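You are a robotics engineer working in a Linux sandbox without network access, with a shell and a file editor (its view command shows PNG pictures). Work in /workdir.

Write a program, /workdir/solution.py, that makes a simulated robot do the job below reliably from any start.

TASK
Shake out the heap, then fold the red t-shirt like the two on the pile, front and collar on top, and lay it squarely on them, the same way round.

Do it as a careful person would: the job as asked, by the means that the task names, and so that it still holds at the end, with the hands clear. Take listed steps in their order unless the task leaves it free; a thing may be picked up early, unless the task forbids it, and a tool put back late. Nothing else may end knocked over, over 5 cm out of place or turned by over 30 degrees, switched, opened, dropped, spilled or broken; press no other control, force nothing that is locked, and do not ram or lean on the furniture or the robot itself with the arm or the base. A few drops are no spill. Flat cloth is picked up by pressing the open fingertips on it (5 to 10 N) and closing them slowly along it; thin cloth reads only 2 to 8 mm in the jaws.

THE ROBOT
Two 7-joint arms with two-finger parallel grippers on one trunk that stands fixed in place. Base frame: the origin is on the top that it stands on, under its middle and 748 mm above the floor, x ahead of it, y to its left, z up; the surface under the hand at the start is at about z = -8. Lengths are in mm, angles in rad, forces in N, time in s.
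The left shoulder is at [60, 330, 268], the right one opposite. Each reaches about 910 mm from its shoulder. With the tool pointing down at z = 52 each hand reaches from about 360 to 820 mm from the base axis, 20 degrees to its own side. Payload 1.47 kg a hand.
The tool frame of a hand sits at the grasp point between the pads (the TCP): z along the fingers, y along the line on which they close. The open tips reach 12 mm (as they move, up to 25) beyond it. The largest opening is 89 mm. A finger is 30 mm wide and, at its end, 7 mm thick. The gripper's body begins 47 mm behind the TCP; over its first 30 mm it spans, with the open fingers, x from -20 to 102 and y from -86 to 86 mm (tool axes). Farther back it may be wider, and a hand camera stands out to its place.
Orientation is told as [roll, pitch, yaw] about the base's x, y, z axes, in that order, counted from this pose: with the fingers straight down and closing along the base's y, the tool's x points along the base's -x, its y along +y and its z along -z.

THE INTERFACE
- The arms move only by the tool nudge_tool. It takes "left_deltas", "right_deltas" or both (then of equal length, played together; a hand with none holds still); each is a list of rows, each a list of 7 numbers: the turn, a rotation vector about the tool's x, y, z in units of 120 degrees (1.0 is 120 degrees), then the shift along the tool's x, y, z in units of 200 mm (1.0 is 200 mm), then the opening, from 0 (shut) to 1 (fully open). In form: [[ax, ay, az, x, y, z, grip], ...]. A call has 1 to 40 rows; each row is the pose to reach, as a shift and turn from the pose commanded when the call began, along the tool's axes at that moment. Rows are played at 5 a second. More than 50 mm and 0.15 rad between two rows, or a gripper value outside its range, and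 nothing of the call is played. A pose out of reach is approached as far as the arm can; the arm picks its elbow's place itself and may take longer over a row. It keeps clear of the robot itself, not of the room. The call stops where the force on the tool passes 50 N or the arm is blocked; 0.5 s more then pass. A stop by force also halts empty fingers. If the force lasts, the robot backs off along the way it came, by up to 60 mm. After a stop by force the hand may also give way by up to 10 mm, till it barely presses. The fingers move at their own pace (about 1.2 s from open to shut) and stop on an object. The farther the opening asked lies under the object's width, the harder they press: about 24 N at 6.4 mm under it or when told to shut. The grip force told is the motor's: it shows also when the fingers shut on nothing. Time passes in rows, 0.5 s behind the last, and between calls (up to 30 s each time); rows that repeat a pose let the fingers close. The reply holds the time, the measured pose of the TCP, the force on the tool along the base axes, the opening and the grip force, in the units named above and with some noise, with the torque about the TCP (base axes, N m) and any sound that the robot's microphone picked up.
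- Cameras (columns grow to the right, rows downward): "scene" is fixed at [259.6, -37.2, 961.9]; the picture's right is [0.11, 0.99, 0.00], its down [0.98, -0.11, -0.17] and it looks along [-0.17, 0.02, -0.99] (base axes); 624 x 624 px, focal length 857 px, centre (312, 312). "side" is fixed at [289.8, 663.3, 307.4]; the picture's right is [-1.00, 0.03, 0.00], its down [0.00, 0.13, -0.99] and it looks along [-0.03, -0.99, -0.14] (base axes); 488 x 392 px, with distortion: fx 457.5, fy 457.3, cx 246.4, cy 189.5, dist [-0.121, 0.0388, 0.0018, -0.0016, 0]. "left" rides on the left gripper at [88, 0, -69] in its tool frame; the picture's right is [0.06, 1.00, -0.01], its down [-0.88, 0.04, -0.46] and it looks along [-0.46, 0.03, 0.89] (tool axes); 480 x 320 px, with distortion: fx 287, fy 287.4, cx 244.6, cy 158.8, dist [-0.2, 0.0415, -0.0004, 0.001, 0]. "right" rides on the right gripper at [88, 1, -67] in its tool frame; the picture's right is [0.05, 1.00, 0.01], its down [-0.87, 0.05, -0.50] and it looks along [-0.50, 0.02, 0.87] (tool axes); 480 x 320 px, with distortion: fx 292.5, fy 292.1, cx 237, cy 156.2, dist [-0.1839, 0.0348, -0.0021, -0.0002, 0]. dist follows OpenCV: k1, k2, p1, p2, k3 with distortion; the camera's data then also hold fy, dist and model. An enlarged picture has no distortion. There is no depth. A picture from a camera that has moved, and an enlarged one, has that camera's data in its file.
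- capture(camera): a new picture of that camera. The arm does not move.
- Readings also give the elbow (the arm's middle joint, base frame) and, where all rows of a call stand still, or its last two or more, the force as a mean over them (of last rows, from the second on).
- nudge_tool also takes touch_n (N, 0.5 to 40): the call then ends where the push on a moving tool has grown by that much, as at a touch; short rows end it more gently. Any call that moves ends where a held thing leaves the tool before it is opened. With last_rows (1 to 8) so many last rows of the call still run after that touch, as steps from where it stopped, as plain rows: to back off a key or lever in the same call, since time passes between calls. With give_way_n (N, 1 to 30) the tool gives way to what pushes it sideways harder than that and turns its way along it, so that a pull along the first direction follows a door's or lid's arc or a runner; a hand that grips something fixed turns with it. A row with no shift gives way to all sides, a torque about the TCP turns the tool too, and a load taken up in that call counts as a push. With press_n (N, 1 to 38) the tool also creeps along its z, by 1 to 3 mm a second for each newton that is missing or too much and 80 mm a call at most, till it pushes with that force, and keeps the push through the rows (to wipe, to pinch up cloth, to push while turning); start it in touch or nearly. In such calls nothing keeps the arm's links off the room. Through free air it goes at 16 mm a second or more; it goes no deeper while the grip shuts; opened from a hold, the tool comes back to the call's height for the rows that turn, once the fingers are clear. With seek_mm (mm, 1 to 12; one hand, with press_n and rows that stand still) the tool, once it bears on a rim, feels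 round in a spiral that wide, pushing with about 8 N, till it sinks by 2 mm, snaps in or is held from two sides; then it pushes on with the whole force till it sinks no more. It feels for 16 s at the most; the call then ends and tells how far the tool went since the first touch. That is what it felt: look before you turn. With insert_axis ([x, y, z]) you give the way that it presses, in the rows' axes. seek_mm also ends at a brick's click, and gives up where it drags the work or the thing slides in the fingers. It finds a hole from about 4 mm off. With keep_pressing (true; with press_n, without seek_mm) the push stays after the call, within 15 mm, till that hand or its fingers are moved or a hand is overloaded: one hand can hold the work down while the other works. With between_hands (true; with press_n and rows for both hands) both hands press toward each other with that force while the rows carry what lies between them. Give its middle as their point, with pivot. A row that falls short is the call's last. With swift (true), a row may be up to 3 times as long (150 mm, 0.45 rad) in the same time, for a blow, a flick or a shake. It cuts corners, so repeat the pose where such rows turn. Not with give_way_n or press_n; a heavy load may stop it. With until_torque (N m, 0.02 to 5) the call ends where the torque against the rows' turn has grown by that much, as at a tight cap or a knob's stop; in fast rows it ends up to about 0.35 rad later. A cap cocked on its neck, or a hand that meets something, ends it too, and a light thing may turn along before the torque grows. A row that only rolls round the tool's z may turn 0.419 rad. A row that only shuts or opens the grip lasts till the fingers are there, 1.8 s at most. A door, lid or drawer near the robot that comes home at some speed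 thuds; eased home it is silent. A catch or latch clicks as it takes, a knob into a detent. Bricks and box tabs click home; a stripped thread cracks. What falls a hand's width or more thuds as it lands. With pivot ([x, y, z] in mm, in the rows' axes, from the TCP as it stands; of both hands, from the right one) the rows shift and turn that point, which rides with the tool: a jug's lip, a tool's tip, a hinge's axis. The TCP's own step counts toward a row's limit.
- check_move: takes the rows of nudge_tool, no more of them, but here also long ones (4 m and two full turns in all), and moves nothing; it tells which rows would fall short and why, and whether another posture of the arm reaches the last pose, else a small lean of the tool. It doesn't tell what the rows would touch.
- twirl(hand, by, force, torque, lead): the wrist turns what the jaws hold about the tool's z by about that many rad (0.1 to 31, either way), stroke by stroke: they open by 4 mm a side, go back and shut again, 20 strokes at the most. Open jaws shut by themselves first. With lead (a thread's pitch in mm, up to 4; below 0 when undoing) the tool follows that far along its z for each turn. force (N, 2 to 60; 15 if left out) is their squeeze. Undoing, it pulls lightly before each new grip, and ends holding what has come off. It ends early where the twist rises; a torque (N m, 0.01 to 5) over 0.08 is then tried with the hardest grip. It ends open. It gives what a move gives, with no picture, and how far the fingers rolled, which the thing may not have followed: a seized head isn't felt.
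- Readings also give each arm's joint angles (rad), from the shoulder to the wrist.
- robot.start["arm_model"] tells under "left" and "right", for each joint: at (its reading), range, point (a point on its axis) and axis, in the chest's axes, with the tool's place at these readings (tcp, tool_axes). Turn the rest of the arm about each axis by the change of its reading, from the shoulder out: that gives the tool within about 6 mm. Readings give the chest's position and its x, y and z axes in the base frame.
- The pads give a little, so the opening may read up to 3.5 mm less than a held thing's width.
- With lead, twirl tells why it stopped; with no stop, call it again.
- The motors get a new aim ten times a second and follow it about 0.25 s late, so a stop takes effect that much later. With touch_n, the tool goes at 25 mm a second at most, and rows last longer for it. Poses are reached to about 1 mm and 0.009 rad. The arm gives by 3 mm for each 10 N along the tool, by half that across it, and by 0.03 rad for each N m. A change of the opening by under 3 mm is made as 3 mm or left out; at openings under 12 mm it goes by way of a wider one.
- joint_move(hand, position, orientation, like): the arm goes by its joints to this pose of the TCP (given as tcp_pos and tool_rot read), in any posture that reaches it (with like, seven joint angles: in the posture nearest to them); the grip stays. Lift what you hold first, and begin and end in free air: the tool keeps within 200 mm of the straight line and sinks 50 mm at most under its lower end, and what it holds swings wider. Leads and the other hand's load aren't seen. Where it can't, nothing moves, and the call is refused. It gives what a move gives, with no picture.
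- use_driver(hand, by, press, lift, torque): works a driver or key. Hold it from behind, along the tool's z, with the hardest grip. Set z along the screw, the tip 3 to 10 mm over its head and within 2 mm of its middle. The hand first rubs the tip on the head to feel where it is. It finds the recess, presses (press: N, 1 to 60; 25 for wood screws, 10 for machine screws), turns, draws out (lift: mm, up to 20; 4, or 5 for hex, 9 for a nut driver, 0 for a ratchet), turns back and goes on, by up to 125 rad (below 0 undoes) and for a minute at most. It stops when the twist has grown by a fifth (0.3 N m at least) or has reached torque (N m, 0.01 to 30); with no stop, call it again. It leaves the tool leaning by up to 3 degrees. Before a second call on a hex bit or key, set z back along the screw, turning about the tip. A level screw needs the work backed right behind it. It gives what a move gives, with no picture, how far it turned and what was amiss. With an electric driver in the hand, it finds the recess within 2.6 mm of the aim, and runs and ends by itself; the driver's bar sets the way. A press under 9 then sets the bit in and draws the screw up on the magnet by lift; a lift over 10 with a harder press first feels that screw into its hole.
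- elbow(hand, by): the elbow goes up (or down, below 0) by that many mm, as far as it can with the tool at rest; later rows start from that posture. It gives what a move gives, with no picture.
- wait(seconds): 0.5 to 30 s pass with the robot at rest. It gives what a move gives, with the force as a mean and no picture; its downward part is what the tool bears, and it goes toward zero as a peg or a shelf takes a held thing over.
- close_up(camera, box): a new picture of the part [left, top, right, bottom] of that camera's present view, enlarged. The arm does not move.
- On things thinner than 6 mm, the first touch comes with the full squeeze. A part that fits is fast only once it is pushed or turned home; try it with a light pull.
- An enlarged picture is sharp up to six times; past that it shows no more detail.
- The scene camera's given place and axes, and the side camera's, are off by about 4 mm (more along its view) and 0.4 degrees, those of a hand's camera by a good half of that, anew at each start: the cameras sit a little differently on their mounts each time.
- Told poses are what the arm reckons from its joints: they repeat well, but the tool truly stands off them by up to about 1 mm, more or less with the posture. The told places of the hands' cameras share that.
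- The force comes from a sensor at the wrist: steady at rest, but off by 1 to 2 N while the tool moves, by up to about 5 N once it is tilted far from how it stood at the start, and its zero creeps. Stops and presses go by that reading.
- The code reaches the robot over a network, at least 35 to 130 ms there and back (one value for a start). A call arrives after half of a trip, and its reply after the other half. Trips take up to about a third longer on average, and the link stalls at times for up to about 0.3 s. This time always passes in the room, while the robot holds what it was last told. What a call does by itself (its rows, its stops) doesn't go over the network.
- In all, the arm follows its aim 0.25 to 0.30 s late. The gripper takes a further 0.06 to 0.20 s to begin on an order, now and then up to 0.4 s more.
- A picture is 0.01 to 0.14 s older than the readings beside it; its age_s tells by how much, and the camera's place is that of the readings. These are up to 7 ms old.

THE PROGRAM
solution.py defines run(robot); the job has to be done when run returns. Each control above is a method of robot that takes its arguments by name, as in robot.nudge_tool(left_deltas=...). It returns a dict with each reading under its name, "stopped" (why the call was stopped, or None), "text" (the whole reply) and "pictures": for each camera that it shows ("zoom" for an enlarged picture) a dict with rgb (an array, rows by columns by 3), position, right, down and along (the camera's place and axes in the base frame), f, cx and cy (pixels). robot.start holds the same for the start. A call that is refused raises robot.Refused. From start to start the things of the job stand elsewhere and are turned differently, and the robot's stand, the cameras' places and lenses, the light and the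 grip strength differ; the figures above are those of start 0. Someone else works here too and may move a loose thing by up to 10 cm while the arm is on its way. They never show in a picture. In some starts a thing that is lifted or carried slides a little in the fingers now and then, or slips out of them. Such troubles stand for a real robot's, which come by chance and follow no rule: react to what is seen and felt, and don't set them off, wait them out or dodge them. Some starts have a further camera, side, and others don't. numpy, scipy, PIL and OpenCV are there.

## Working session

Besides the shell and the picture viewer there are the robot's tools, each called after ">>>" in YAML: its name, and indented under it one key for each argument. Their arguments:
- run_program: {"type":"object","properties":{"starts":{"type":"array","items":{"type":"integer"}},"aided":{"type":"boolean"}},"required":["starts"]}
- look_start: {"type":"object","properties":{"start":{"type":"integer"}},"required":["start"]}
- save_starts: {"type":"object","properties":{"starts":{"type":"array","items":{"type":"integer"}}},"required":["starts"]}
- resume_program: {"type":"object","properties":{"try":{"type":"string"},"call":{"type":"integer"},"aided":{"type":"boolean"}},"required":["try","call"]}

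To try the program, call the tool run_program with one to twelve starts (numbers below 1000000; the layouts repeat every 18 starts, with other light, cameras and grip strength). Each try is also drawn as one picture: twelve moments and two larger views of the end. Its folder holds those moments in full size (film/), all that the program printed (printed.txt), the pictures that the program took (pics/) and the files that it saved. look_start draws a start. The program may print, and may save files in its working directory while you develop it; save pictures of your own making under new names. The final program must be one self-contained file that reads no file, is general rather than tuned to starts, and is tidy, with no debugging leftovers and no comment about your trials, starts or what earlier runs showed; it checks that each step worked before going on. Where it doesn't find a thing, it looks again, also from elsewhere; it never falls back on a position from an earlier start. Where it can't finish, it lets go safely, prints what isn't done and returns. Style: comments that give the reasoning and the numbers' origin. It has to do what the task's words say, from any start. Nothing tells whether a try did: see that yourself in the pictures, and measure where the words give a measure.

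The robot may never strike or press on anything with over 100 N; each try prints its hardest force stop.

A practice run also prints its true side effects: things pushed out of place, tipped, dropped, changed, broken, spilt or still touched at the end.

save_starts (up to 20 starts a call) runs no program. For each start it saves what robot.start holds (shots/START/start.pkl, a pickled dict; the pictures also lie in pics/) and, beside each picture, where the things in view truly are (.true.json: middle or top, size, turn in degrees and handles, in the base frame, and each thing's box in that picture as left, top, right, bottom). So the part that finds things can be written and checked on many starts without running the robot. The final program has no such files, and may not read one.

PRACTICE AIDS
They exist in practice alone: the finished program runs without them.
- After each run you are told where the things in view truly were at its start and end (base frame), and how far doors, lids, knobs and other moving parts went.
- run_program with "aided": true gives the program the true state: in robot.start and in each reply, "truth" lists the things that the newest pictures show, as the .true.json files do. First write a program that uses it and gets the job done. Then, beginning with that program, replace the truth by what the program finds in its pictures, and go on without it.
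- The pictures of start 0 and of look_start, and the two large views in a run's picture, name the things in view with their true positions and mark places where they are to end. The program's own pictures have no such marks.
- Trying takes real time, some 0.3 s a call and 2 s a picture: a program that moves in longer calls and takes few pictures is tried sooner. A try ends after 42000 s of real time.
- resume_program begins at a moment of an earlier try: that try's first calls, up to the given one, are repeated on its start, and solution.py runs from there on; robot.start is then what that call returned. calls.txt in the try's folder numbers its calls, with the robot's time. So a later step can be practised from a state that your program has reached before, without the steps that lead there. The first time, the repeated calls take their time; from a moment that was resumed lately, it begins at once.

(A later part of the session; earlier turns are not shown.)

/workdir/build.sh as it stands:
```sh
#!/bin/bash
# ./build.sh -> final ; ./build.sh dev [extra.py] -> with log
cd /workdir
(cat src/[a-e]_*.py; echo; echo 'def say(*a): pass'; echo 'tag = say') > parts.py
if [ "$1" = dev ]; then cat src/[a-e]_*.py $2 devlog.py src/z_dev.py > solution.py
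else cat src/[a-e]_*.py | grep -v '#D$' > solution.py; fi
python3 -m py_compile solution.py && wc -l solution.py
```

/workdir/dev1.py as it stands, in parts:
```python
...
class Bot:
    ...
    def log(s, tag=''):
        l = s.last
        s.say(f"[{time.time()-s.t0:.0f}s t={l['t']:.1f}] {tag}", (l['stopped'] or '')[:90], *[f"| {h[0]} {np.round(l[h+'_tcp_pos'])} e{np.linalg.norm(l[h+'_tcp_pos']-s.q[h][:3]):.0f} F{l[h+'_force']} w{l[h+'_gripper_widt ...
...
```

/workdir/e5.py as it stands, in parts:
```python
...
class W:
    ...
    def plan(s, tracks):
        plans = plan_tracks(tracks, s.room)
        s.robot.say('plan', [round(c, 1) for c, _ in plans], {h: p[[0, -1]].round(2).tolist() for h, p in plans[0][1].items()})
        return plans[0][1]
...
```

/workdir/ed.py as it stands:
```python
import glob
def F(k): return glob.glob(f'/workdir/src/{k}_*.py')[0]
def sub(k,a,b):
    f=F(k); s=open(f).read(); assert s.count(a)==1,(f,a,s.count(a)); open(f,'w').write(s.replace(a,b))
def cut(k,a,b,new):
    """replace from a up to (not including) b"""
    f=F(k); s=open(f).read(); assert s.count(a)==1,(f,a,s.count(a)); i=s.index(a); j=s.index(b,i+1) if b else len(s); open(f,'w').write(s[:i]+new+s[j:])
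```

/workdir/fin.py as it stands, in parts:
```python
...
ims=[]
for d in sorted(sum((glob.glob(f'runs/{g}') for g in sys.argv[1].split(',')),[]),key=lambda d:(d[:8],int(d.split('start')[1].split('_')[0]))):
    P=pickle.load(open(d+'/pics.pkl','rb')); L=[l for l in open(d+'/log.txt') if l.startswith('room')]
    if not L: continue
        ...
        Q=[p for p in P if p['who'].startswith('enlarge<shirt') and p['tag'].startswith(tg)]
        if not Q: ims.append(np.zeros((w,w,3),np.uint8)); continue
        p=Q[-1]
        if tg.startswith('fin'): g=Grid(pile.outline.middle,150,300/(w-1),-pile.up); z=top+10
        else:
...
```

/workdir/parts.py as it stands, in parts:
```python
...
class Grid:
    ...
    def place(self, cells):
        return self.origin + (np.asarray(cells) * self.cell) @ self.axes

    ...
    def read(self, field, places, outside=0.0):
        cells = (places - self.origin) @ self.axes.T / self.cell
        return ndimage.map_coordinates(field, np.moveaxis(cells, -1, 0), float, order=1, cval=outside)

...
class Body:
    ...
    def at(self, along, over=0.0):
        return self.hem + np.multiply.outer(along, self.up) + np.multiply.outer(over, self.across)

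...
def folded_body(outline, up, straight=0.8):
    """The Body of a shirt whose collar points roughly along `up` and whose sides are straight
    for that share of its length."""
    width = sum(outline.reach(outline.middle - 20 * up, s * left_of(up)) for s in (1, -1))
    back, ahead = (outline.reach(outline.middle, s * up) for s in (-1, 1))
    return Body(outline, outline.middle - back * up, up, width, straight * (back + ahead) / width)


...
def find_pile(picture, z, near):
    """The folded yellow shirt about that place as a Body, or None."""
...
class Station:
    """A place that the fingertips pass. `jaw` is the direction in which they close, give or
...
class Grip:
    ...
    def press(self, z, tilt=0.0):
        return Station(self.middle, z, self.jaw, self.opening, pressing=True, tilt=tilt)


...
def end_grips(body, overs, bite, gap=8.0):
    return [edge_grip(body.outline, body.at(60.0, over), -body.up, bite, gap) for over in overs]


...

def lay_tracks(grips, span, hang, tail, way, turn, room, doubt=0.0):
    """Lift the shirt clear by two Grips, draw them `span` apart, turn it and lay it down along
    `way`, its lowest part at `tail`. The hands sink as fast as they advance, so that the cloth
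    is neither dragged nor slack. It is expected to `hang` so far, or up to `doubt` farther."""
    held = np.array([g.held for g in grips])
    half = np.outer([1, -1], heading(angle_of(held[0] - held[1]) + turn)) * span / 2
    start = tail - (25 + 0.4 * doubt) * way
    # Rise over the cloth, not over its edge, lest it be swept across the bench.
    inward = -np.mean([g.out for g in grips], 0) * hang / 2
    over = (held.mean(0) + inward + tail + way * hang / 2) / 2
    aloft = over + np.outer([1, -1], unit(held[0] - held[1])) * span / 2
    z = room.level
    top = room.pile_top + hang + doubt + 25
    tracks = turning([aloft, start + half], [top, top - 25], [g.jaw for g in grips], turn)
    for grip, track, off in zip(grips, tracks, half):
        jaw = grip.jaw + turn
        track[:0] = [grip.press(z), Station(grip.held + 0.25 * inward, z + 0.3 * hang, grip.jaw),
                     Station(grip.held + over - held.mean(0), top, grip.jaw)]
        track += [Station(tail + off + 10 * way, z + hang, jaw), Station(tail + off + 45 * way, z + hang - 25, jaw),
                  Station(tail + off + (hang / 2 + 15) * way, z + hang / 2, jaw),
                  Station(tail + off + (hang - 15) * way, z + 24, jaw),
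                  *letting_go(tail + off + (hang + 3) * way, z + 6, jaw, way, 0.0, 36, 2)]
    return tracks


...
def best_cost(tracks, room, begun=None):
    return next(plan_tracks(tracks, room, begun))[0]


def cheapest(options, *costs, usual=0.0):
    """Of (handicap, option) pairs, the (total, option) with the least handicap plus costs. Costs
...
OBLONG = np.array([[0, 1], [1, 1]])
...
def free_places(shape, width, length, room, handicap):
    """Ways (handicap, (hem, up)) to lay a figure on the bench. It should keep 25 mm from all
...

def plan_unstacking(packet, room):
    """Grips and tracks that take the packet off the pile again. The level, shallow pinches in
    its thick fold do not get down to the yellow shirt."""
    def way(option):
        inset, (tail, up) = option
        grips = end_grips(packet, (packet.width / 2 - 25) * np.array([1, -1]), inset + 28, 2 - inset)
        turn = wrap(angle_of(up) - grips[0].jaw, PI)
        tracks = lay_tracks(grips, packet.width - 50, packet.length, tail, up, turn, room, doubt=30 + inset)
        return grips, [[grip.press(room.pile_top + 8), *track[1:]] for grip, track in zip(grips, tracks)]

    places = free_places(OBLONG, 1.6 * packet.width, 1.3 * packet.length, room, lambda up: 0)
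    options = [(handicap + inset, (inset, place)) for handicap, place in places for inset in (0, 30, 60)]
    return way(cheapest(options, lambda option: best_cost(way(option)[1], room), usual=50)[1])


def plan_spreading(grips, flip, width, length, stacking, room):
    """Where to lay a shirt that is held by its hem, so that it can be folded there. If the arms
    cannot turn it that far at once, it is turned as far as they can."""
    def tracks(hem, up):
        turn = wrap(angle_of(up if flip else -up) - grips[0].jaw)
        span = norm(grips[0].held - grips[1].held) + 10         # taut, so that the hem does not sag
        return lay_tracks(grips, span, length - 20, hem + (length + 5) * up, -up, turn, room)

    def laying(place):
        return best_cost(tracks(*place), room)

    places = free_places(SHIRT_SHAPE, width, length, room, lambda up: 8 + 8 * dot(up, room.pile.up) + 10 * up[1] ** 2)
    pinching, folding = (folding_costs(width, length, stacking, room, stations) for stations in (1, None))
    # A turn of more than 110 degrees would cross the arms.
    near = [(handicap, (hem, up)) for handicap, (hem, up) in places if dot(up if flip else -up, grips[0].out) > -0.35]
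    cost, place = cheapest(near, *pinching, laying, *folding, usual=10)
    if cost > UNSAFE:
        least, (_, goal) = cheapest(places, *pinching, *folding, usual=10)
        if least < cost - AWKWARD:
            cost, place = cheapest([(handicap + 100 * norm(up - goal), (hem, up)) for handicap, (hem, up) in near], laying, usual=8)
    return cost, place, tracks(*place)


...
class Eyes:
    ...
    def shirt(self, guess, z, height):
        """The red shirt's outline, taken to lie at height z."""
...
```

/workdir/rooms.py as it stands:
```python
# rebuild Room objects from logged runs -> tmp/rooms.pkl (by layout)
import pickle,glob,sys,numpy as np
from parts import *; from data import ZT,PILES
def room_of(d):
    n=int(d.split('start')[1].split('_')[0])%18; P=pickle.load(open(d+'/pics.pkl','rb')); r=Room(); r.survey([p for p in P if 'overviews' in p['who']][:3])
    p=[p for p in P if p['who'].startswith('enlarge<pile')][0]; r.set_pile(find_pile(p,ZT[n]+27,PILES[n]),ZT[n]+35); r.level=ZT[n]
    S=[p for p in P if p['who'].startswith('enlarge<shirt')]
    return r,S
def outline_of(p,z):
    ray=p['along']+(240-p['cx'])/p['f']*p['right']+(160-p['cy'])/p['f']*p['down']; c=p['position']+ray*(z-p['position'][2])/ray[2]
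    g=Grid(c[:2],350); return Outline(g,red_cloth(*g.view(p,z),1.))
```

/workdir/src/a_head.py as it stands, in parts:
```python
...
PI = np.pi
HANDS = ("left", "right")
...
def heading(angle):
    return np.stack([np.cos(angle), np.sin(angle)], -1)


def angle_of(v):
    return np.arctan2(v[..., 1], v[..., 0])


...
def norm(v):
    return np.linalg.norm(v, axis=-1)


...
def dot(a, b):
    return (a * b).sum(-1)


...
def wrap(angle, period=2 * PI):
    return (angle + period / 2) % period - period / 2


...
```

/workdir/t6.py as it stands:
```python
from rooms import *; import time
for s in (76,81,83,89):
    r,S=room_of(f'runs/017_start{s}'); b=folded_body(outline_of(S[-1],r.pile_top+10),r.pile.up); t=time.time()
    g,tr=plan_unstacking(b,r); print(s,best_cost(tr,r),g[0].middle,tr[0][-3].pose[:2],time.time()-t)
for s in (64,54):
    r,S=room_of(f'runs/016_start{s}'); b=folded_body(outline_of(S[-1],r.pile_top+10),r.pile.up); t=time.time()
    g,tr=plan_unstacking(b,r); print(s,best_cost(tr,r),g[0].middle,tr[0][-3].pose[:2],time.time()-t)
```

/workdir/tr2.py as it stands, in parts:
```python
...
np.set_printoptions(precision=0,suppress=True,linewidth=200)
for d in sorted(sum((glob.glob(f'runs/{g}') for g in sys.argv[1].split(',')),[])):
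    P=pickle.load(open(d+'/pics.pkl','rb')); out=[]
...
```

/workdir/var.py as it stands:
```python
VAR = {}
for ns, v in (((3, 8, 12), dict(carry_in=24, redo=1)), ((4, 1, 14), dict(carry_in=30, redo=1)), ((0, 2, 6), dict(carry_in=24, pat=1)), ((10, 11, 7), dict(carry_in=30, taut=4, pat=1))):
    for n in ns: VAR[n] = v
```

```bash
cd /workdir && python3 - <<'E'
from ed import *
cut('d',"def plan_unstacking(","def plan_spreading(",'''def plan_unstacking(packet, room):
    """Grips and tracks that take the packet off the pile again. These level, narrow pinches in
    its thick end do not get down to the yellow shirt."""
    z = room.pile_top + 8
    ways = [(inset + abs(a - b) / 2, end_grips(packet, (packet.width / 2 - a, b - packet.width / 2), inset + 28, 2 - inset))
            for inset in (0, 25, 50) for a, b in ((22, 22), (22, 44), (44, 22))]
    grips = cheapest(ways, lambda pair: best_cost([[grip.press(z)] for grip in pair], room))[1]
    hang = packet.length - dot(grips[0].held - packet.hem, packet.up)

    def tracks(place):
        turn = wrap(angle_of(place[1]) - grips[0].jaw, PI)
        return lay_tracks(grips, norm(grips[0].held - grips[1].held), hang, *place, turn, room, 2 * (packet.length - hang), z)

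    places = free_places(OBLONG, 1.6 * packet.width, 1.3 * packet.length, room, lambda up: 0)
    return grips, tracks(cheapest(places, lambda place: best_cost([track[3:] for track in tracks(place)], room), usual=20)[1])


''')
sub('d',"def lay_tracks(grips, span, hang, tail, way, turn, room, doubt=0.0):","def lay_tracks(grips, span, hang, tail, way, turn, room, doubt=0.0, pinch_at=None):")
sub('d',"""    z = room.level
    top = room.pile_top""","""    z = room.level
    low = z if pinch_at is None else pinch_at
    top = room.pile_top""")
sub('d',"track[:0] = [grip.press(z), Station(grip.held + 0.25 * inward, z + 0.3 * hang, grip.jaw),","track[:0] = [grip.press(low), Station(grip.held + 0.25 * inward, low + 0.3 * hang, grip.jaw),")
sub('d',"""    over = (held.mean(0) + inward + tail + way * hang / 2) / 2
""","""    over = held.mean(0) + inward
    if pinch_at is None:
        over = (over + tail + way * hang / 2) / 2
""")
E
./build.sh dev var.py; OMP_NUM_THREADS=1 timeout 300 python3 -u t6.py; timeout 200 python3 fake2.py 2>&1 | grep -v route | tail -3 | cut -c1-200
```

```text
1686 solution.py
76 13.672611423078802 [227.85643518 218.85032304] [415.825       -6.72272727] 0.44890785217285156
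81 225.2736235604113 [ 116.57002446 -200.91475566] [307.71895955 -29.59379288] 0.49690675735473633
83 22.42062891746125 [170.72402674 174.97073244] [386.91750231  16.34802647] 0.4056379795074463
89 21.514310171020995 [348.08193944 369.59328393] [411.025       60.63333333] 0.3858449459075928
64 851.5348568090211 [ 97.35275483 236.16927461] [343.32123927 -11.94053801] 0.4368021488189697
54 34.1252311669925 [222.54901673 346.62211243] [376.875  59.   ] 0.5229082107543945
edges [-18.  20.  21.  10.] size 200 224 turn -3.0 over 10 rough 7.7 True
The red shirt lies folded on the pile.
22.079469203948975
```

>>> run_program:
  starts: [72,73,74,237,94,96,97,80,82,101,102,104]
  aided: true

```text
start 72: the program ran to its end; ended at 332 s after 169 calls; force stops 0; side effects: none; picture: runs/018_start72/film.png
truly, at the start (base frame, mm): red t-shirt middle [292.0, -71.0, 24.0], its own corners (two of the hem, then the upper outer ends) [[213.0, -69.0, -6.0], [286.0, -67.0, -6.0], [333.0, -174.0, -7.0], [244.0, 10.0, -7.0]], the middle of its top edge [374.0, -101.0, -3.0], 21% lying open; red banana plug middle [291.0, -321.0, -2.0], turned -57.0 degrees; red banana plug middle [386.0, -384.0, -2.0], turned -71.0 degrees; folded yellow t-shirt middle [295.0, 369.0, 22.0]; folded blue t-shirt middle [293.0, 377.0, 2.0]; red patch lead middle [261.0, -406.0, -5.0]
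truly, at the end (base frame, mm): red t-shirt middle [274.0, 357.0, 37.0], its own corners (two of the hem, then the upper outer ends) [[279.0, 462.0, 33.0], [357.0, 400.0, 26.0], [311.0, 366.0, 29.0], [273.0, 418.0, 33.0]], the middle of its top edge [327.0, 461.0, 28.0], 27% lying open; folded yellow t-shirt middle [294.0, 366.0, 16.0]; blue patch lead middle [271.0, -569.0, -5.0]; blue banana plug middle [309.0, -474.0, -2.0], turned -50.0 degrees; blue banana plug middle [390.0, -551.0, -2.0], turned -64.0 degrees; folded blue t-shirt middle [292.0, 376.0, 0.0]; red patch lead middle [262.0, -404.0, -5.0]; red banana plug middle [385.0, -383.0, -2.0], turned -68.0 degrees
edges [11. 11. 18. -4.] size 181 240 turn 1.0 over 9 rough 8.1 True
The red shirt lies folded on the pile.

start 73: the program ran to its end; ended at 755 s after 351 calls; force stops 0; side effects: none; picture: runs/018_start73/film.png
truly, at the start (base frame, mm): red t-shirt middle [157.0, 69.0, 32.0], its own corners (two of the hem, then the upper outer ends) [[237.0, 67.0, 1.0], [164.0, 65.0, 1.0], [116.0, 171.0, 1.0], [206.0, -13.0, 1.0]], the middle of its top edge [76.0, 98.0, 5.0], 21% lying open; folded yellow t-shirt middle [368.0, -347.0, 30.0]; folded blue t-shirt middle [363.0, -354.0, 10.0]; red patch lead middle [259.0, 418.0, 3.0]; red banana plug middle [192.0, 395.0, 6.0], turned 136.0 degrees; blue patch lead middle [331.0, 503.0, 2.0]
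truly, at the end (base frame, mm): red t-shirt middle [382.0, -355.0, 54.0], its own corners (two of the hem, then the upper outer ends) [[322.0, -422.0, 41.0], [325.0, -311.0, 43.0], [311.0, -380.0, 46.0], [345.0, -401.0, 54.0]], the middle of its top edge [260.0, -391.0, 42.0], 27% lying open; folded yellow t-shirt middle [368.0, -347.0, 26.0]; folded blue t-shirt middle [363.0, -354.0, 9.0]; red patch lead middle [259.0, 418.0, 3.0]
truly, parts that move: door bolt slides from 0 (shut) to 40 (open) mm: 0 at the start, 0 to 0 on the way, 0 at the end
edges [ 14.   6.  12. -13.] size 175 238 turn 2.0 over 5 rough 6.8 True
Starting over: forced.
edges [16. 10.  4. -0.] size 176 242 turn 0.0 over 7 rough 9.6 False
The shirt is on the pile, but its collar does not show.

start 74: the program ran to its end; ended at 309 s after 168 calls; force stops 0; side effects: none; picture: runs/018_start74/film.png
truly, at the start (base frame, mm): red t-shirt middle [357.0, 120.0, 24.0], its own corners (two of the hem, then the upper outer ends) [[278.0, 116.0, -7.0], [351.0, 123.0, -7.0], [406.0, 20.0, -7.0], [303.0, 197.0, -7.0]], the middle of its top edge [441.0, 96.0, -3.0], 20% lying open; folded yellow t-shirt middle [318.0, 461.0, 22.0]; folded blue t-shirt middle [322.0, 468.0, 2.0]; red banana plug middle [415.0, -272.0, -2.0], turned -101.0 degrees; red banana plug middle [344.0, -275.0, -2.0], turned -22.0 degrees; red patch lead middle [299.0, -292.0, -6.0]
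truly, at the end (base frame, mm): red t-shirt middle [303.0, 454.0, 40.0], its own corners (two of the hem, then the upper outer ends) [[384.0, 499.0, 33.0], [406.0, 442.0, 33.0], [357.0, 406.0, 44.0], [323.0, 492.0, 45.0]], the middle of its top edge [415.0, 442.0, 33.0], 24% lying open; folded yellow t-shirt middle [317.0, 460.0, 19.0]; folded blue t-shirt middle [322.0, 468.0, 1.0]; blue banana plug middle [341.0, -430.0, -2.0], turned -93.0 degrees; blue patch lead middle [244.0, -396.0, -5.0]; blue banana plug middle [344.0, -372.0, -2.0], turned -93.0 degrees; wiring chart middle [610.0, -582.0, 125.0], turned -93.0 degrees
truly, parts that move: door bolt slides from 0 (shut) to 40 (open) mm: 0 at the start, 0 to 0 on the way, 0 at the end
edges [ 2.  3. -7. 13.] size 170 222 turn -7.0 over 5 rough 7.8 True
The red shirt lies folded on the pile.

start 237: the program ran to its end; ended at 858 s after 402 calls; force stops 0; side effects: none; picture: runs/018_start237/film.png
truly, at the start (base frame, mm): red t-shirt middle [327.0, -50.0, 29.0], its own corners (two of the hem, then the upper outer ends) [[251.0, -27.0, -2.0], [321.0, -45.0, -2.0], [340.0, -160.0, -2.0], [301.0, 41.0, -2.0]], the middle of its top edge [398.0, -100.0, 2.0], 20% lying open; folded yellow t-shirt middle [371.0, 284.0, 27.0]; folded blue t-shirt middle [375.0, 291.0, 7.0]; red banana plug middle [382.0, -450.0, 3.0], turned -76.0 degrees; red banana plug middle [387.0, -476.0, 3.0], turned -71.0 degrees
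truly, at the end (base frame, mm): red t-shirt middle [360.0, -80.0, 2.0], its own corners (two of the hem, then the upper outer ends) [[579.0, 78.0, -1.0], [583.0, -216.0, -1.0], [294.0, -265.0, -2.0], [250.0, 128.0, 7.0]], the middle of its top edge [173.0, -109.0, 4.0], 89% lying open; folded yellow t-shirt middle [365.0, 277.0, 23.0]; folded blue t-shirt middle [372.0, 291.0, 6.0]; red banana plug middle [382.0, -450.0, 3.0], turned -76.0 degrees; red banana plug middle [387.0, -476.0, 3.0], turned -71.0 degrees
edges [-10.  22.   6.   2.] size 176 230 turn -1.0 over 9 rough 9.1 True
Starting over: forced.
The red shirt is not folded and on the pile: the shirt would not lie flat.

start 94: the program ran to its end; ended at 795 s after 370 calls; force stops 0; side effects: none; picture: runs/018_start94/film.png
truly, at the start (base frame, mm): red t-shirt middle [355.0, -35.0, 22.0], its own corners (two of the hem, then the upper outer ends) [[285.0, -72.0, -8.0], [347.0, -35.0, -8.0], [441.0, -104.0, -8.0], [272.0, 12.0, -8.0]], the middle of its top edge [440.0, -20.0, -4.0], 20% lying open; folded yellow t-shirt middle [354.0, 171.0, 20.0]; folded blue t-shirt middle [358.0, 178.0, 0.0]; red banana plug middle [334.0, -396.0, -4.0], turned -42.0 degrees; red banana plug middle [357.0, -442.0, -4.0], turned -24.0 degrees; red patch lead middle [275.0, -485.0, -7.0]; blue banana plug middle [382.0, -532.0, -4.0], turned -89.0 degrees
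truly, at the end (base frame, mm): red t-shirt middle [486.0, -163.0, -3.0], its own corners (two of the hem, then the upper outer ends) [[563.0, -395.0, 1.0], [391.0, -372.0, 9.0], [506.0, -39.0, 9.0], [703.0, -90.0, 2.0]], the middle of its top edge [482.0, 38.0, -4.0], 72% lying open
edges [-17.  24.   5.  -1.] size 176 224 turn 0.0 over 6 rough 7.8 True
Starting over: forced.
Trying again: a pinch came up empty.
Starting over: the arms cannot do that where the shirt lies.
The red shirt is not folded and on the pile: the shirt could not be folded.

start 96: the program ran to its end; ended at 330 s after 173 calls; force stops 0; side effects: none; picture: runs/018_start96/film.png
truly, at the start (base frame, mm): red t-shirt middle [376.0, -197.0, 27.0], its own corners (two of the hem, then the upper outer ends) [[300.0, -175.0, -3.0], [371.0, -192.0, -3.0], [390.0, -307.0, -3.0], [349.0, -107.0, -3.0]], the middle of its top edge [447.0, -247.0, 1.0], 21% lying open; red banana plug middle [383.0, -487.0, 2.0], turned -104.0 degrees; red patch lead middle [293.0, -496.0, -2.0]; red banana plug middle [397.0, -528.0, 1.0], turned -96.0 degrees; blue banana plug middle [274.0, -571.0, 1.0], turned -36.0 degrees; blue banana plug middle [366.0, -643.0, 2.0], turned -50.0 degrees; folded yellow t-shirt middle [263.0, 139.0, 26.0]; folded blue t-shirt middle [269.0, 133.0, 6.0]; blue patch lead middle [253.0, -676.0, -2.0]
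truly, at the end (base frame, mm): red t-shirt middle [259.0, 159.0, 43.0], its own corners (two of the hem, then the upper outer ends) [[314.0, 77.0, 35.0], [232.0, 83.0, 35.0], [234.0, 127.0, 46.0], [227.0, 144.0, 39.0]], the middle of its top edge [237.0, 35.0, 38.0], 28% lying open; folded yellow t-shirt middle [263.0, 141.0, 22.0]; blue banana plug middle [274.0, -571.0, 1.0], turned -36.0 degrees; folded blue t-shirt middle [269.0, 134.0, 5.0]; red patch lead middle [293.0, -496.0, -2.0]; red banana plug middle [397.0, -528.0, 1.0], turned -96.0 degrees; red banana plug middle [383.0, -487.0, 2.0], turned -104.0 degrees; blue banana plug middle [366.0, -643.0, 2.0], turned -50.0 degrees; blue patch lead middle [253.0, -676.0, -2.0]
edges [ 4. 14.  2. 17.] size 184 232 turn -0.0 over 9 rough 9.1 True
The red shirt lies folded on the pile.

start 97: the program ran to its end; ended at 306 s after 168 calls; force stops 0; side effects: none; picture: runs/018_start97/film.png
truly, at the start (base frame, mm): red t-shirt middle [328.0, -42.0, 29.0], its own corners (two of the hem, then the upper outer ends) [[251.0, -61.0, -1.0], [321.0, -40.0, -1.0], [394.0, -131.0, -2.0], [260.0, 24.0, -2.0]], the middle of its top edge [415.0, -50.0, 2.0], 20% lying open; folded yellow t-shirt middle [294.0, 311.0, 27.0]; folded blue t-shirt middle [299.0, 318.0, 7.0]; red banana plug middle [389.0, -391.0, 3.0], turned -101.0 degrees; red banana plug middle [356.0, -409.0, 3.0], turned -77.0 degrees; red patch lead middle [277.0, -391.0, 0.0]; blue banana plug middle [405.0, -465.0, 3.0], turned -75.0 degrees; blue banana plug middle [413.0, -526.0, 3.0], turned -112.0 degrees; blue patch lead middle [315.0, -512.0, 0.0]
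truly, at the end (base frame, mm): red t-shirt middle [261.0, 316.0, 45.0], its own corners (two of the hem, then the upper outer ends) [[336.0, 357.0, 39.0], [355.0, 307.0, 36.0], [291.0, 273.0, 47.0], [269.0, 340.0, 46.0]], the middle of its top edge [377.0, 335.0, 34.0], 24% lying open; folded yellow t-shirt middle [293.0, 311.0, 23.0]; blue patch lead middle [315.0, -512.0, 0.0]; folded blue t-shirt middle [299.0, 318.0, 6.0]; blue banana plug middle [413.0, -526.0, 3.0], turned -112.0 degrees; blue banana plug middle [405.0, -465.0, 3.0], turned -75.0 degrees; red banana plug middle [356.0, -409.0, 3.0], turned -77.0 degrees; red patch lead middle [277.0, -391.0, 0.0]; red banana plug middle [389.0, -391.0, 3.0], turned -101.0 degrees
edges [ 0. 18. 13. -4.] size 166 224 turn 7.0 over 8 rough 10.1 True
The red shirt lies folded on the pile.

start 80: the program ran to its end; ended at 437 s after 130 calls; force stops 0; side effects: none; picture: runs/018_start80/film.png
truly, at the start (base frame, mm): red t-shirt middle [196.0, 151.0, 24.0], its own corners (two of the hem, then the upper outer ends) [[275.0, 144.0, -6.0], [203.0, 147.0, -6.0], [161.0, 256.0, -7.0], [240.0, 67.0, -7.0]], the middle of its top edge [117.0, 185.0, -3.0], 21% lying open; red patch lead middle [234.0, 505.0, -5.0]; red banana plug middle [177.0, 461.0, -2.0], turned 87.0 degrees; folded yellow t-shirt middle [286.0, -213.0, 22.0]; blue patch lead middle [221.0, 651.0, -5.0]; red banana plug middle [115.0, 490.0, -2.0], turned 111.0 degrees
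truly, at the end (base frame, mm): red t-shirt middle [324.0, 108.0, -1.0], its own corners (two of the hem, then the upper outer ends) [[539.0, 71.0, 12.0], [473.0, 250.0, 18.0], [195.0, 326.0, 3.0], [265.0, -15.0, 0.0]], the middle of its top edge [137.0, 86.0, -2.0], 75% lying open
Trying again: the arms cannot do that where the shirt lies.
Trying again: the arms cannot do that where the shirt lies.
Trying again: the arms cannot do that where the shirt lies.
Trying again: the arms cannot do that where the shirt lies.
Trying again: the arms cannot do that where the shirt lies.
Trying again: the arms cannot do that where the shirt lies.
Trying again: the arms cannot do that where the shirt lies.
Trying again: the arms cannot do that where the shirt lies.
The red shirt is not folded and on the pile: the shirt would not lie flat.

start 82: the program ran to its end; ended at 473 s after 204 calls; force stops 1, the hardest at 60 N; side effects: none; picture: runs/018_start82/film.png
truly, at the start (base frame, mm): red t-shirt middle [178.0, -176.0, 28.0], its own corners (two of the hem, then the upper outer ends) [[102.0, -198.0, -3.0], [171.0, -174.0, -3.0], [249.0, -261.0, -3.0], [107.0, -113.0, -3.0]], the middle of its top edge [265.0, -179.0, 1.0], 20% lying open; red banana plug middle [262.0, -413.0, 2.0], turned -72.0 degrees; blue banana plug middle [271.0, -560.0, 2.0], turned -40.0 degrees; red banana plug middle [194.0, -545.0, 2.0], turned -102.0 degrees; blue banana plug middle [216.0, -597.0, 2.0], turned -20.0 degrees; red patch lead middle [140.0, -463.0, -1.0]; wiring chart middle [560.0, -751.0, 129.0], turned -83.0 degrees; blue patch lead middle [183.0, -646.0, -1.0]
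truly, at the end (base frame, mm): red t-shirt middle [280.0, -282.0, 7.0], its own corners (two of the hem, then the upper outer ends) [[151.0, -36.0, 3.0], [444.0, -134.0, 6.0], [348.0, -460.0, -1.0], [297.0, -260.0, 12.0]], the middle of its top edge [237.0, -474.0, -3.0], 55% lying open
Trying again: the shirt slipped out of the fingers.
Starting over: a fold did not lie as it should.
Starting over: stopped (left hand): the force on the tool passed its limit at 60 N (the readings are from after the stop); the commanded pose is now the measured one.
The red shirt is not folded and on the pile: the shirt could not be folded.

start 101: the program ran to its end; ended at 169 s after 86 calls; force stops 0; side effects: none; picture: runs/018_start101/film.png
truly, at the start (base frame, mm): red t-shirt middle [363.0, -182.0, 27.0], its own corners (two of the hem, then the upper outer ends) [[285.0, -192.0, -3.0], [357.0, -179.0, -3.0], [419.0, -278.0, -3.0], [304.0, -109.0, -3.0]], the middle of its top edge [448.0, -200.0, 1.0], 20% lying open; red banana plug middle [318.0, -507.0, 1.0], turned -82.0 degrees; red banana plug middle [322.0, -450.0, 1.0], turned -88.0 degrees; blue banana plug middle [358.0, -558.0, 1.0], turned -80.0 degrees; blue banana plug middle [340.0, -622.0, 1.0], turned -87.0 degrees; red patch lead middle [222.0, -485.0, -2.0]; blue patch lead middle [251.0, -594.0, -2.0]; folded yellow t-shirt middle [269.0, 92.0, 25.0]; folded blue t-shirt middle [275.0, 98.0, 5.0]; wiring chart middle [594.0, -816.0, 128.0], turned -92.0 degrees
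truly, at the end (base frame, mm): red t-shirt middle [451.0, -242.0, 1.0], its own corners (two of the hem, then the upper outer ends) [[290.0, -24.0, 3.0], [604.0, -15.0, 7.0], [678.0, -337.0, 1.0], [256.0, -325.0, 9.0]], the middle of its top edge [453.0, -439.0, -3.0], 93% lying open
Starting over: the arms cannot do that where the shirt lies.
Starting over: the arms cannot do that where the shirt lies.
The red shirt is not folded and on the pile: the shirt could not be folded.

start 102: the program ran to its end; ended at 829 s after 407 calls; force stops 0; side effects: none; picture: runs/018_start102/film.png
truly, at the start (base frame, mm): red t-shirt middle [386.0, -13.0, 25.0], its own corners (two of the hem, then the upper outer ends) [[308.0, -27.0, -6.0], [379.0, -10.0, -6.0], [447.0, -105.0, -6.0], [323.0, 57.0, -6.0]], the middle of its top edge [472.0, -26.0, -2.0], 21% lying open; red banana plug middle [460.0, -278.0, -1.0], turned -84.0 degrees; folded yellow t-shirt middle [376.0, 313.0, 23.0]; red banana plug middle [471.0, -330.0, -1.0], turned -75.0 degrees; red patch lead middle [369.0, -323.0, -4.0]; folded blue t-shirt middle [376.0, 321.0, 3.0]; blue banana plug middle [467.0, -447.0, -1.0], turned -114.0 degrees; blue patch lead middle [371.0, -445.0, -4.0]
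truly, at the end (base frame, mm): red t-shirt middle [318.0, -84.0, 7.0], its own corners (two of the hem, then the upper outer ends) [[191.0, 142.0, -1.0], [345.0, -69.0, 7.0], [365.0, -307.0, 8.0], [441.0, -30.0, -4.0]], the middle of its top edge [353.0, -187.0, -5.0], 31% lying open; red patch lead middle [482.0, -314.0, -4.0]; red banana plug middle [473.0, -262.0, -1.0], turned -69.0 degrees; blue banana plug middle [467.0, -447.0, -1.0], turned -114.0 degrees; blue patch lead middle [371.0, -445.0, -4.0]; blue banana plug middle [464.0, -497.0, -1.0], turned -102.0 degrees; red banana plug middle [589.0, -230.0, -1.0], turned -40.0 degrees; folded yellow t-shirt middle [375.0, 313.0, 20.0]; folded blue t-shirt middle [376.0, 321.0, 2.0]; wiring chart middle [733.0, -593.0, 126.0], turned -84.0 degrees
truly, parts that move: door bolt slides from 0 (shut) to 40 (open) mm: 0 at the start, 0 to 0 on the way, 0 at the end
edges [-8. 14.  7. -0.] size 178 216 turn 1.0 over 7 rough 8.0 True
Starting over: forced.
The red shirt is not folded and on the pile: the shirt would not lie flat.

start 104: the program ran to its end; ended at 678 s after 340 calls; force stops 0; side effects: none; picture: runs/018_start104/film.png
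truly, at the start (base frame, mm): red t-shirt middle [337.0, 6.0, 22.0], its own corners (two of the hem, then the upper outer ends) [[259.0, -6.0, -8.0], [330.0, 9.0, -8.0], [395.0, -89.0, -8.0], [276.0, 78.0, -8.0]], the middle of its top edge [423.0, -10.0, -4.0], 21% lying open; folded yellow t-shirt middle [317.0, 232.0, 20.0]; folded blue t-shirt middle [317.0, 240.0, 0.0]; red banana plug middle [322.0, -315.0, -4.0], turned -82.0 degrees; red banana plug middle [304.0, -403.0, -4.0], turned -90.0 degrees; red patch lead middle [215.0, -359.0, -7.0]
truly, at the end (base frame, mm): red t-shirt middle [289.0, 208.0, 38.0], its own corners (two of the hem, then the upper outer ends) [[350.0, 308.0, 47.0], [395.0, 274.0, 40.0], [298.0, 157.0, 30.0], [310.0, 241.0, 47.0]], the middle of its top edge [381.0, 258.0, 51.0], 25% lying open; folded yellow t-shirt middle [316.0, 232.0, 16.0]; blue banana plug middle [277.0, -549.0, -4.0], turned -97.0 degrees; blue banana plug middle [284.0, -491.0, -4.0], turned -97.0 degrees; folded blue t-shirt middle [317.0, 240.0, -1.0]; blue patch lead middle [182.0, -509.0, -7.0]; red banana plug middle [303.0, -403.0, -4.0], turned -90.0 degrees; wiring chart middle [535.0, -719.0, 123.0], turned -97.0 degrees; red patch lead middle [214.0, -358.0, -7.0]
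edges [-27.  32.  13.  -8.] size 170 212 turn 2.0 over 10 rough 11.8 True
Starting over: its edges are not on the pile's.
edges [-21.  24.  -0.   1.] size 175 216 turn 1.0 over 5 rough 6.3 True
The red shirt lies folded on the pile.
```

```bash
cd /workdir; python3 - <<'E'
s=open('/workdir/fin.py').read()
s=s.replace("""        if not Q: ims.append(np.zeros((w,w,3),np.uint8)); continue
        p=Q[-1]
""","""        pass
    for tg,p in [(tg,p) for p in P for tg in tags if p['who'].startswith('enlarge<shirt') and p['tag'].startswith(tg)]:
""")
open('/workdir/fin.py','w').write(s)
E
python3 fin.py '018_*' 260 6 packet,final,fin2; python3 - <<'E'
import pickle,glob,numpy as np
for d in sorted(glob.glob('/workdir/runs/018_*')):
    P=pickle.load(open(d+'/pics.pkl','rb')); y=[p for p in P if 'pile' in p['who']][0]['truth']['folded yellow t-shirt']['top_z']
    print(d.split('/')[-1][4:], [(p['tag'][:5],p['truth']['red t-shirt']['top_z']-y) for p in P if p['tag'].startswith('fin') and p['who'].startswith('enlarge<shirt')], [(int(p['truth']['red t-shirt']['neck'][2]-y),[int(c[2]-y) for c in p['truth']['red t-shirt']['own_corners'][:2]]) for p in P if p['tag']=='hang_right'])
E
```

```text
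start101 [] []
start102 [('final', 37.0)] [(50, [32, 37])]
start104 [('final', 39.0), ('final', 31.0)] [(51, [43, 49]), (59, [36, 21])]
start237 [('final', 37.0)] [(47, [42, 45])]
start72 [('final', 34.0), ('fin2_', 30.0)] [(36, [46, 51])]
start73 [('final', 39.0), ('final', 41.0)] [(35, [45, 48]), (29, [48, 64])]
start74 [('final', 40.0), ('fin2_', 30.0)] [(53, [44, 41])]
start80 [] []
start82 [] []
start94 [('final', 35.0)] [(40, [43, 50])]
start96 [('final', 36.0), ('fin2_', 35.0)] [(33, [48, 49])]
start97 [('final', 37.0), ('fin2_', 29.0)] [(48, [55, 57])]
```

View /workdir/tmp/a.png

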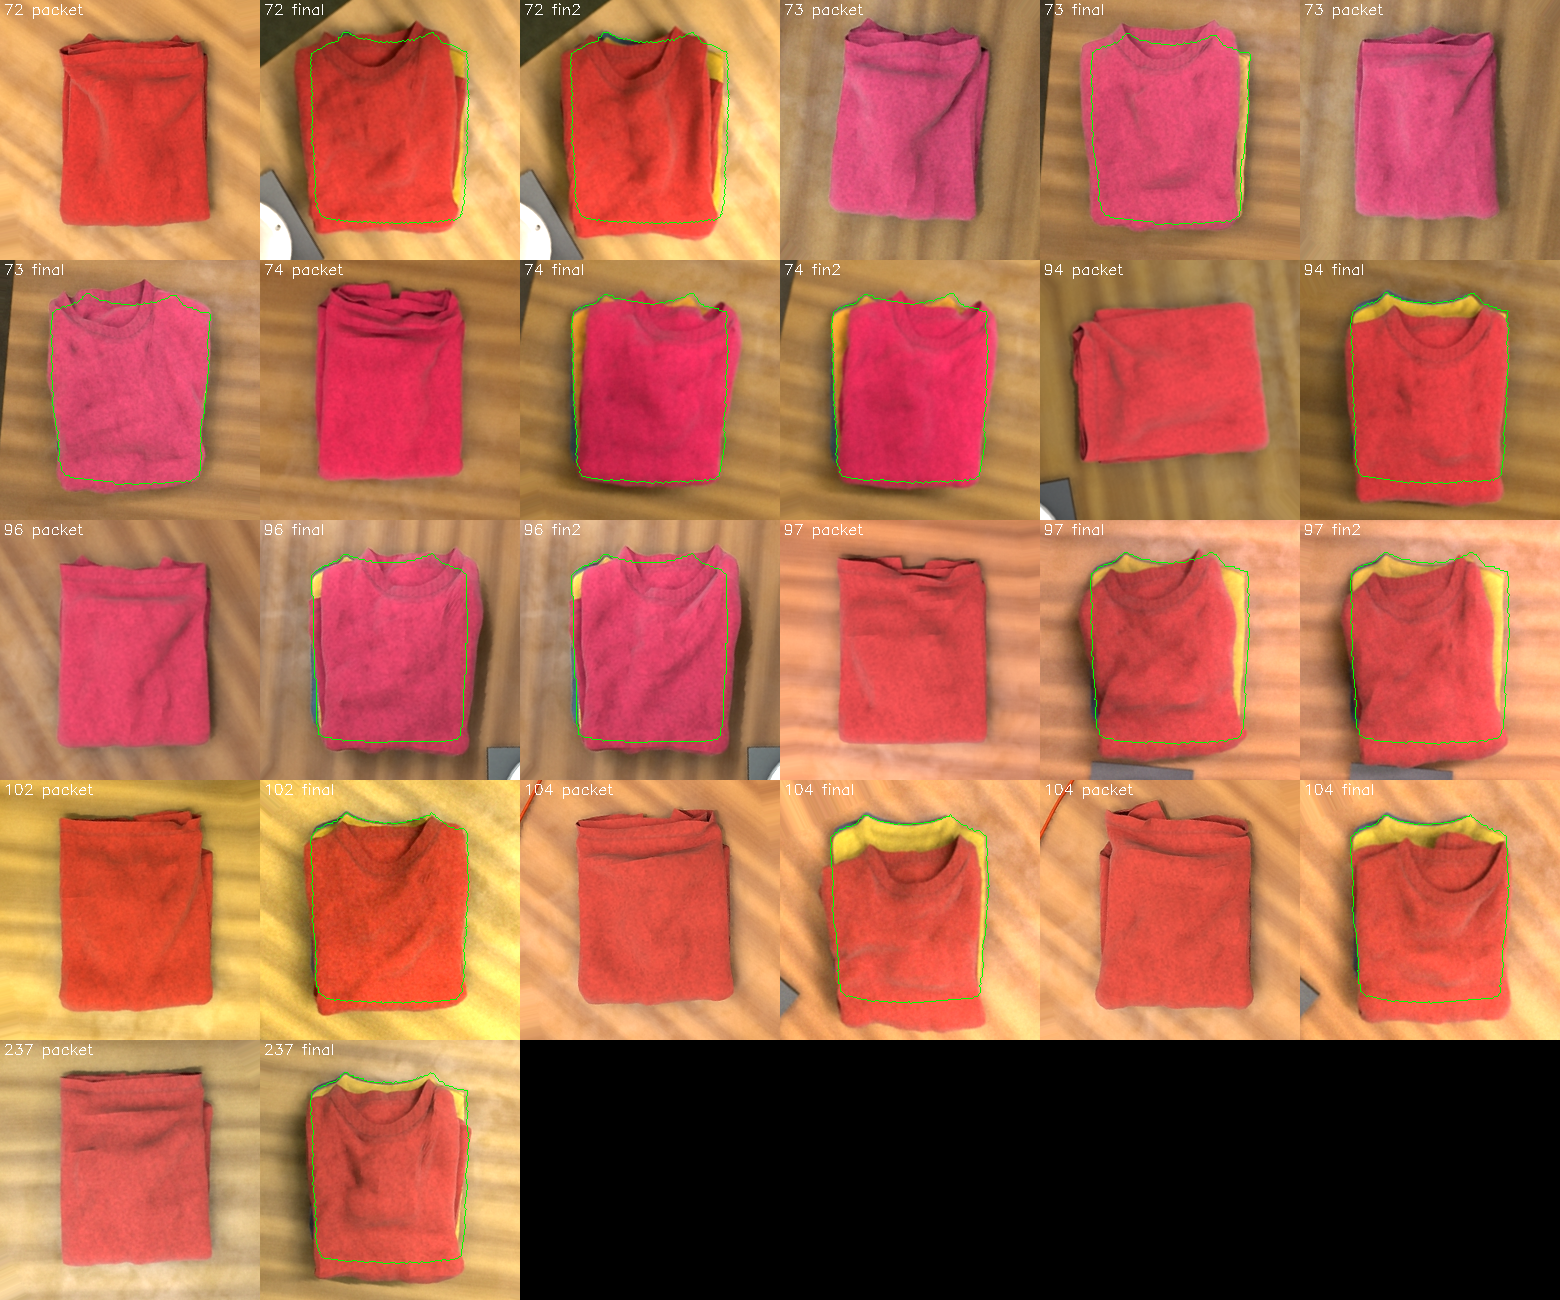

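```bash
cd /workdir && cat > an3.py <<'E'
import pickle,glob,re,sys,numpy as np
from rooms import *
np.set_printoptions(precision=2,suppress=True,linewidth=220)
for d in sorted(sum((glob.glob(f'runs/{g}') for g in sys.argv[1].split(',')),[])):
    P=pickle.load(open(d+'/pics.pkl','rb')); L=open(d+'/log.txt').read().split('\n')
    R=[l for l in L if l.startswith('room')][0]; t=R.replace('[',' ').replace(']',' ').split(); mid=np.array([float(t[4]),float(t[5])]); top=float(t[9]); sweep=R.split(',')[-1]
    for i,l in enumerate(L):
        if l.startswith('plan'): plan=eval(l[l.index('{'):])
        m=re.match(r'   pic (\d+) (\w+) (\S+)',l)
        if m:
            p=P[int(m[1])]
            if m[3].startswith('enlarge<pile'): pp=p
            if m[2]=='hang_left': hl=[x for x in L[i-8:i] if '| l' in x and '| r' in x][-1]; tcp=np.array([x.split() for x in re.findall(r'\| [lr] \[([^\]]*)\]',hl)],float); w=re.findall(r' w([\d.]+)',hl)
            if m[2]=='hang_right': hp=p
            if m[2].startswith('final') and m[3].startswith('enlarge<shirt'):
                pile=find_pile(pp,top-8,mid); o=outline_of(p,top+10); b=folded_body(o,pile.up); A=np.array([pile.up,pile.across]).T
                rel=np.array([plan[h][1] for h in HANDS]); pin=np.array([plan[h][0] for h in HANDS]); end=((rel[:,:2]-pile.hem)@A).mean(0)
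                neck=np.array(hp['truth']['red t-shirt']['neck']); nf=np.array(p['truth']['red t-shirt']['neck'])
                side=lambda q:dot(q[:,4:6],heading(q[:,3]))*np.sign(dot(heading(rel[:,3]),pile.across))
                print(d[5:8],d.split('start')[1].rjust(3),'lean',-(rel[:,4:6]@pile.up),'dside',side(rel)-side(pin),'sw',sweep[:-1],'w',*w,f"H {tcp[:,2].mean()-22-neck[2]:.0f} end {end[0]:.0f} fold beyond {end[0]-dot(b.hem-pile.hem,pile.up):.0f} top {(o.edge@pile.up).max()-(pile.outline.edge@pile.up).max():.0f} lat hem {dot(b.hem-pile.hem,pile.across):.0f} sh {dot(b.at(190.)-pile.hem,pile.across):.0f} neck hang {dot(neck[:2]-pile.hem,pile.across):.0f} fin {dot(nf[:2]-pile.hem,pile.across):.0f} top-true {top-pp['truth']['folded yellow t-shirt']['top_z']:.0f}")
E
OMP_NUM_THREADS=1 python3 an3.py '016_*,017_*,018_*'
```

```text
016  54 lean [-0.5   0.25] dside [-0.45 -0.15] sw  46 w 6.1 4.0 H 212 end 30 fold beyond 42 top 24 lat hem 9 sh -8 neck hang -38 fin -29 top-true -8
016  55 lean [0.25 0.25] dside [-0.   -0.01] sw  46 w 6.4 6.0 H 207 end 30 fold beyond 46 top -1 lat hem -0 sh 5 neck hang -6 fin -8 top-true -8
016  60 lean [ 0.5 -0. ] dside [-0.    0.15] sw  46 w 6.0 4.0 H 211 end 30 fold beyond 49 top -3 lat hem 5 sh -11 neck hang -7 fin -4 top-true -6
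016  61 lean [-0.25 -0.01] dside [ 0.6  -0.15] sw  22 w 3.6 4.8 H 200 end 30 fold beyond 36 top -5 lat hem 1 sh 10 neck hang -2 fin -7 top-true -14
016  62 lean [0.26 0.25] dside [-0.45  0.  ] sw  46 w 6.4 4.0 H 194 end 30 fold beyond 45 top 8 lat hem -1 sh 7 neck hang 8 fin -17 top-true -4
016  64 lean [ 0.75 -0.5 ] dside [-0.45  0.29] sw  46 w 3.7 4.8 H 214 end 30 fold beyond 45 top 9 lat hem 8 sh -13 neck hang -5 fin -31 top-true -9
016  65 lean [-0.25 -0.  ] dside [-0.31  0.  ] sw  46 w 2.7 4.4 H 214 end 30 fold beyond 39 top 2 lat hem 7 sh 1 neck hang -26 fin -39 top-true -4
016  66 lean [-0.25  0.51] dside [-0.3  0. ] sw  46 w 4.3 4.1 H 198 end 30 fold beyond 41 top 1 lat hem 2 sh -1 neck hang -27 fin -12 top-true -1
016  68 lean [0.75 0.25] dside [-0.3  -0.15] sw  46 w 5.2 6.5 H 206 end 30 fold beyond 41 top -5 lat hem 4 sh 0 neck hang -8 fin -9 top-true -7
016  69 lean [-0.    0.25] dside [0.45 0.  ] sw  46 w 4.4 4.4 H 206 end 30 fold beyond 33 top 11 lat hem -3 sh -8 neck hang -12 fin -11 top-true -8
016  71 lean [ 0.5  -0.25] dside [0.15 0.15] sw  46 w 5.9 5.3 H 204 end 30 fold beyond 44 top -6 lat hem -3 sh -4 neck hang -1 fin -22 top-true -13
017 219 lean [-0.26  0.  ] dside [ 0. -0.] sw  40 w 5.2 6.7 H 192 end 18 fold beyond 47 top -23 lat hem -10 sh 6 neck hang -6 fin 3 top-true -7
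017  76 lean [-0.25 -0.  ] dside [-0.3  -0.16] sw  40 w 7.6 6.4 H 185 end 18 fold beyond 37 top -17 lat hem 2 sh -3 neck hang -14 fin -10 top-true -7
017  77 lean [ 0.5 -0. ] dside [-0. -0.] sw  40 w 7.2 7.2 H 164 end 18 fold beyond 51 top -38 lat hem -4 sh 6 neck hang -1 fin -4 top-true -8
017  79 lean [-0.5 -0. ] dside [ 0.29 -0.01] sw  20 w 7.6 7.6 H 172 end 18 fold beyond 58 top -46 lat hem -6 sh -1 neck hang -0 fin -9 top-true -10
017  81 lean [ 0.25 -0.5 ] dside [-0.46 -0.6 ] sw  20 w 6.8 6.8 H 188 end 18 fold beyond 30 top -8 lat hem 1 sh 15 neck hang 1 fin 15 top-true -4
017  83 lean [-0.51 -0.  ] dside [-0. -0.] sw  40 w 4.0 5.1 H 204 end 18 fold beyond 28 top 1 lat hem 6 sh -11 neck hang -36 fin -39 top-true -7
017  84 lean [-0.25  0.5 ] dside [-0.44 -0.15] sw  40 w 3.2 6.4 H 188 end 18 fold beyond 25 top -14 lat hem 4 sh 13 neck hang -20 fin -8 top-true -8
017  86 lean [0.75 0.01] dside [-0.31 -0.45] sw  40 w 6.0 6.9 H 189 end 18 fold beyond 37 top -13 lat hem 1 sh 2 neck hang -20 fin -37 top-true -2
017  87 lean [-0.    0.25] dside [0.3 0. ] sw  40 w 6.7 6.7 H 193 end 20 fold beyond 38 top -25 lat hem 1 sh 7 neck hang -15 fin -8 top-true -5
017  88 lean [-0.25  0.25] dside [-0.15  0.  ] sw  40 w 7.6 6.4 H 168 end 18 fold beyond 35 top -12 lat hem -0 sh 4 neck hang 8 fin 14 top-true -11
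017  89 lean [ 0.24 -0.  ] dside [0.3 0.3] sw  40 w 7.1 6.4 H 196 end 18 fold beyond 25 top -8 lat hem -0 sh -6 neck hang -12 fin -19 top-true -9
018 102 lean [-0.25  0.51] dside [-0.15 -0.  ] sw  40 w 6.8 5.7 H 186 end 30 fold beyond 39 top -8 lat hem 1 sh 5 neck hang -5 fin 3 top-true -5
018 104 lean [-0.25  0.25] dside [-0.3  -0.15] sw  40 w 7.3 7.7 H 182 end 30 fold beyond 59 top -27 lat hem 3 sh 12 neck hang -11 fin -5 top-true -9
018 104 lean [-0.24  0.25] dside [-0.3  -0.15] sw  40 w 7.9 7.3 H 171 end 30 fold beyond 52 top -21 lat hem -3 sh -0 neck hang -29 fin -22 top-true -9
018 237 lean [-0.25  0.25] dside [-0.3 -0.3] sw  40 w 7.2 7.2 H 188 end 30 fold beyond 50 top -11 lat hem 7 sh 3 neck hang 0 fin 9 top-true -8
018  72 lean [-0.5  0.5] dside [-0.6  -0.15] sw  40 w 6.8 6.5 H 198 end 30 fold beyond 39 top 11 lat hem 9 sh 11 neck hang 1 fin 19 top-true -10
018  73 lean [0.25 0.25] dside [ 0.01 -0.  ] sw  40 w 6.2 5.5 H 206 end 30 fold beyond 35 top 14 lat hem 7 sh 13 neck hang 3 fin 5 top-true -4
018  73 lean [0.25 0.25] dside [ 0.   -0.01] sw  40 w 6.2 6.6 H 209 end 30 fold beyond 38 top 15 lat hem -0 sh 1 neck hang 41 fin 31 top-true -4
018  74 lean [0.25 0.  ] dside [ 0.3  -0.45] sw  30 w 7.2 6.5 H 186 end 30 fold beyond 33 top 2 lat hem 7 sh -17 neck hang -38 fin -38 top-true -5
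018  94 lean [ 0. -0.] dside [-0.3  -0.15] sw  40 w 8.0 7.1 H 190 end 30 fold beyond 53 top -17 lat hem 3 sh 4 neck hang -10 fin -13 top-true -12
018  96 lean [ 0.25 -0.  ] dside [0.3 0.3] sw  40 w 6.4 6.4 H 203 end 32 fold beyond 41 top 2 lat hem -5 sh -7 neck hang -19 fin -28 top-true -8
018  97 lean [-0.25 -0.  ] dside [ 0.6 -0.3] sw  20 w 7.9 6.8 H 194 end 30 fold beyond 46 top -1 lat hem -3 sh 20 neck hang 6 fin 19 top-true -3
```

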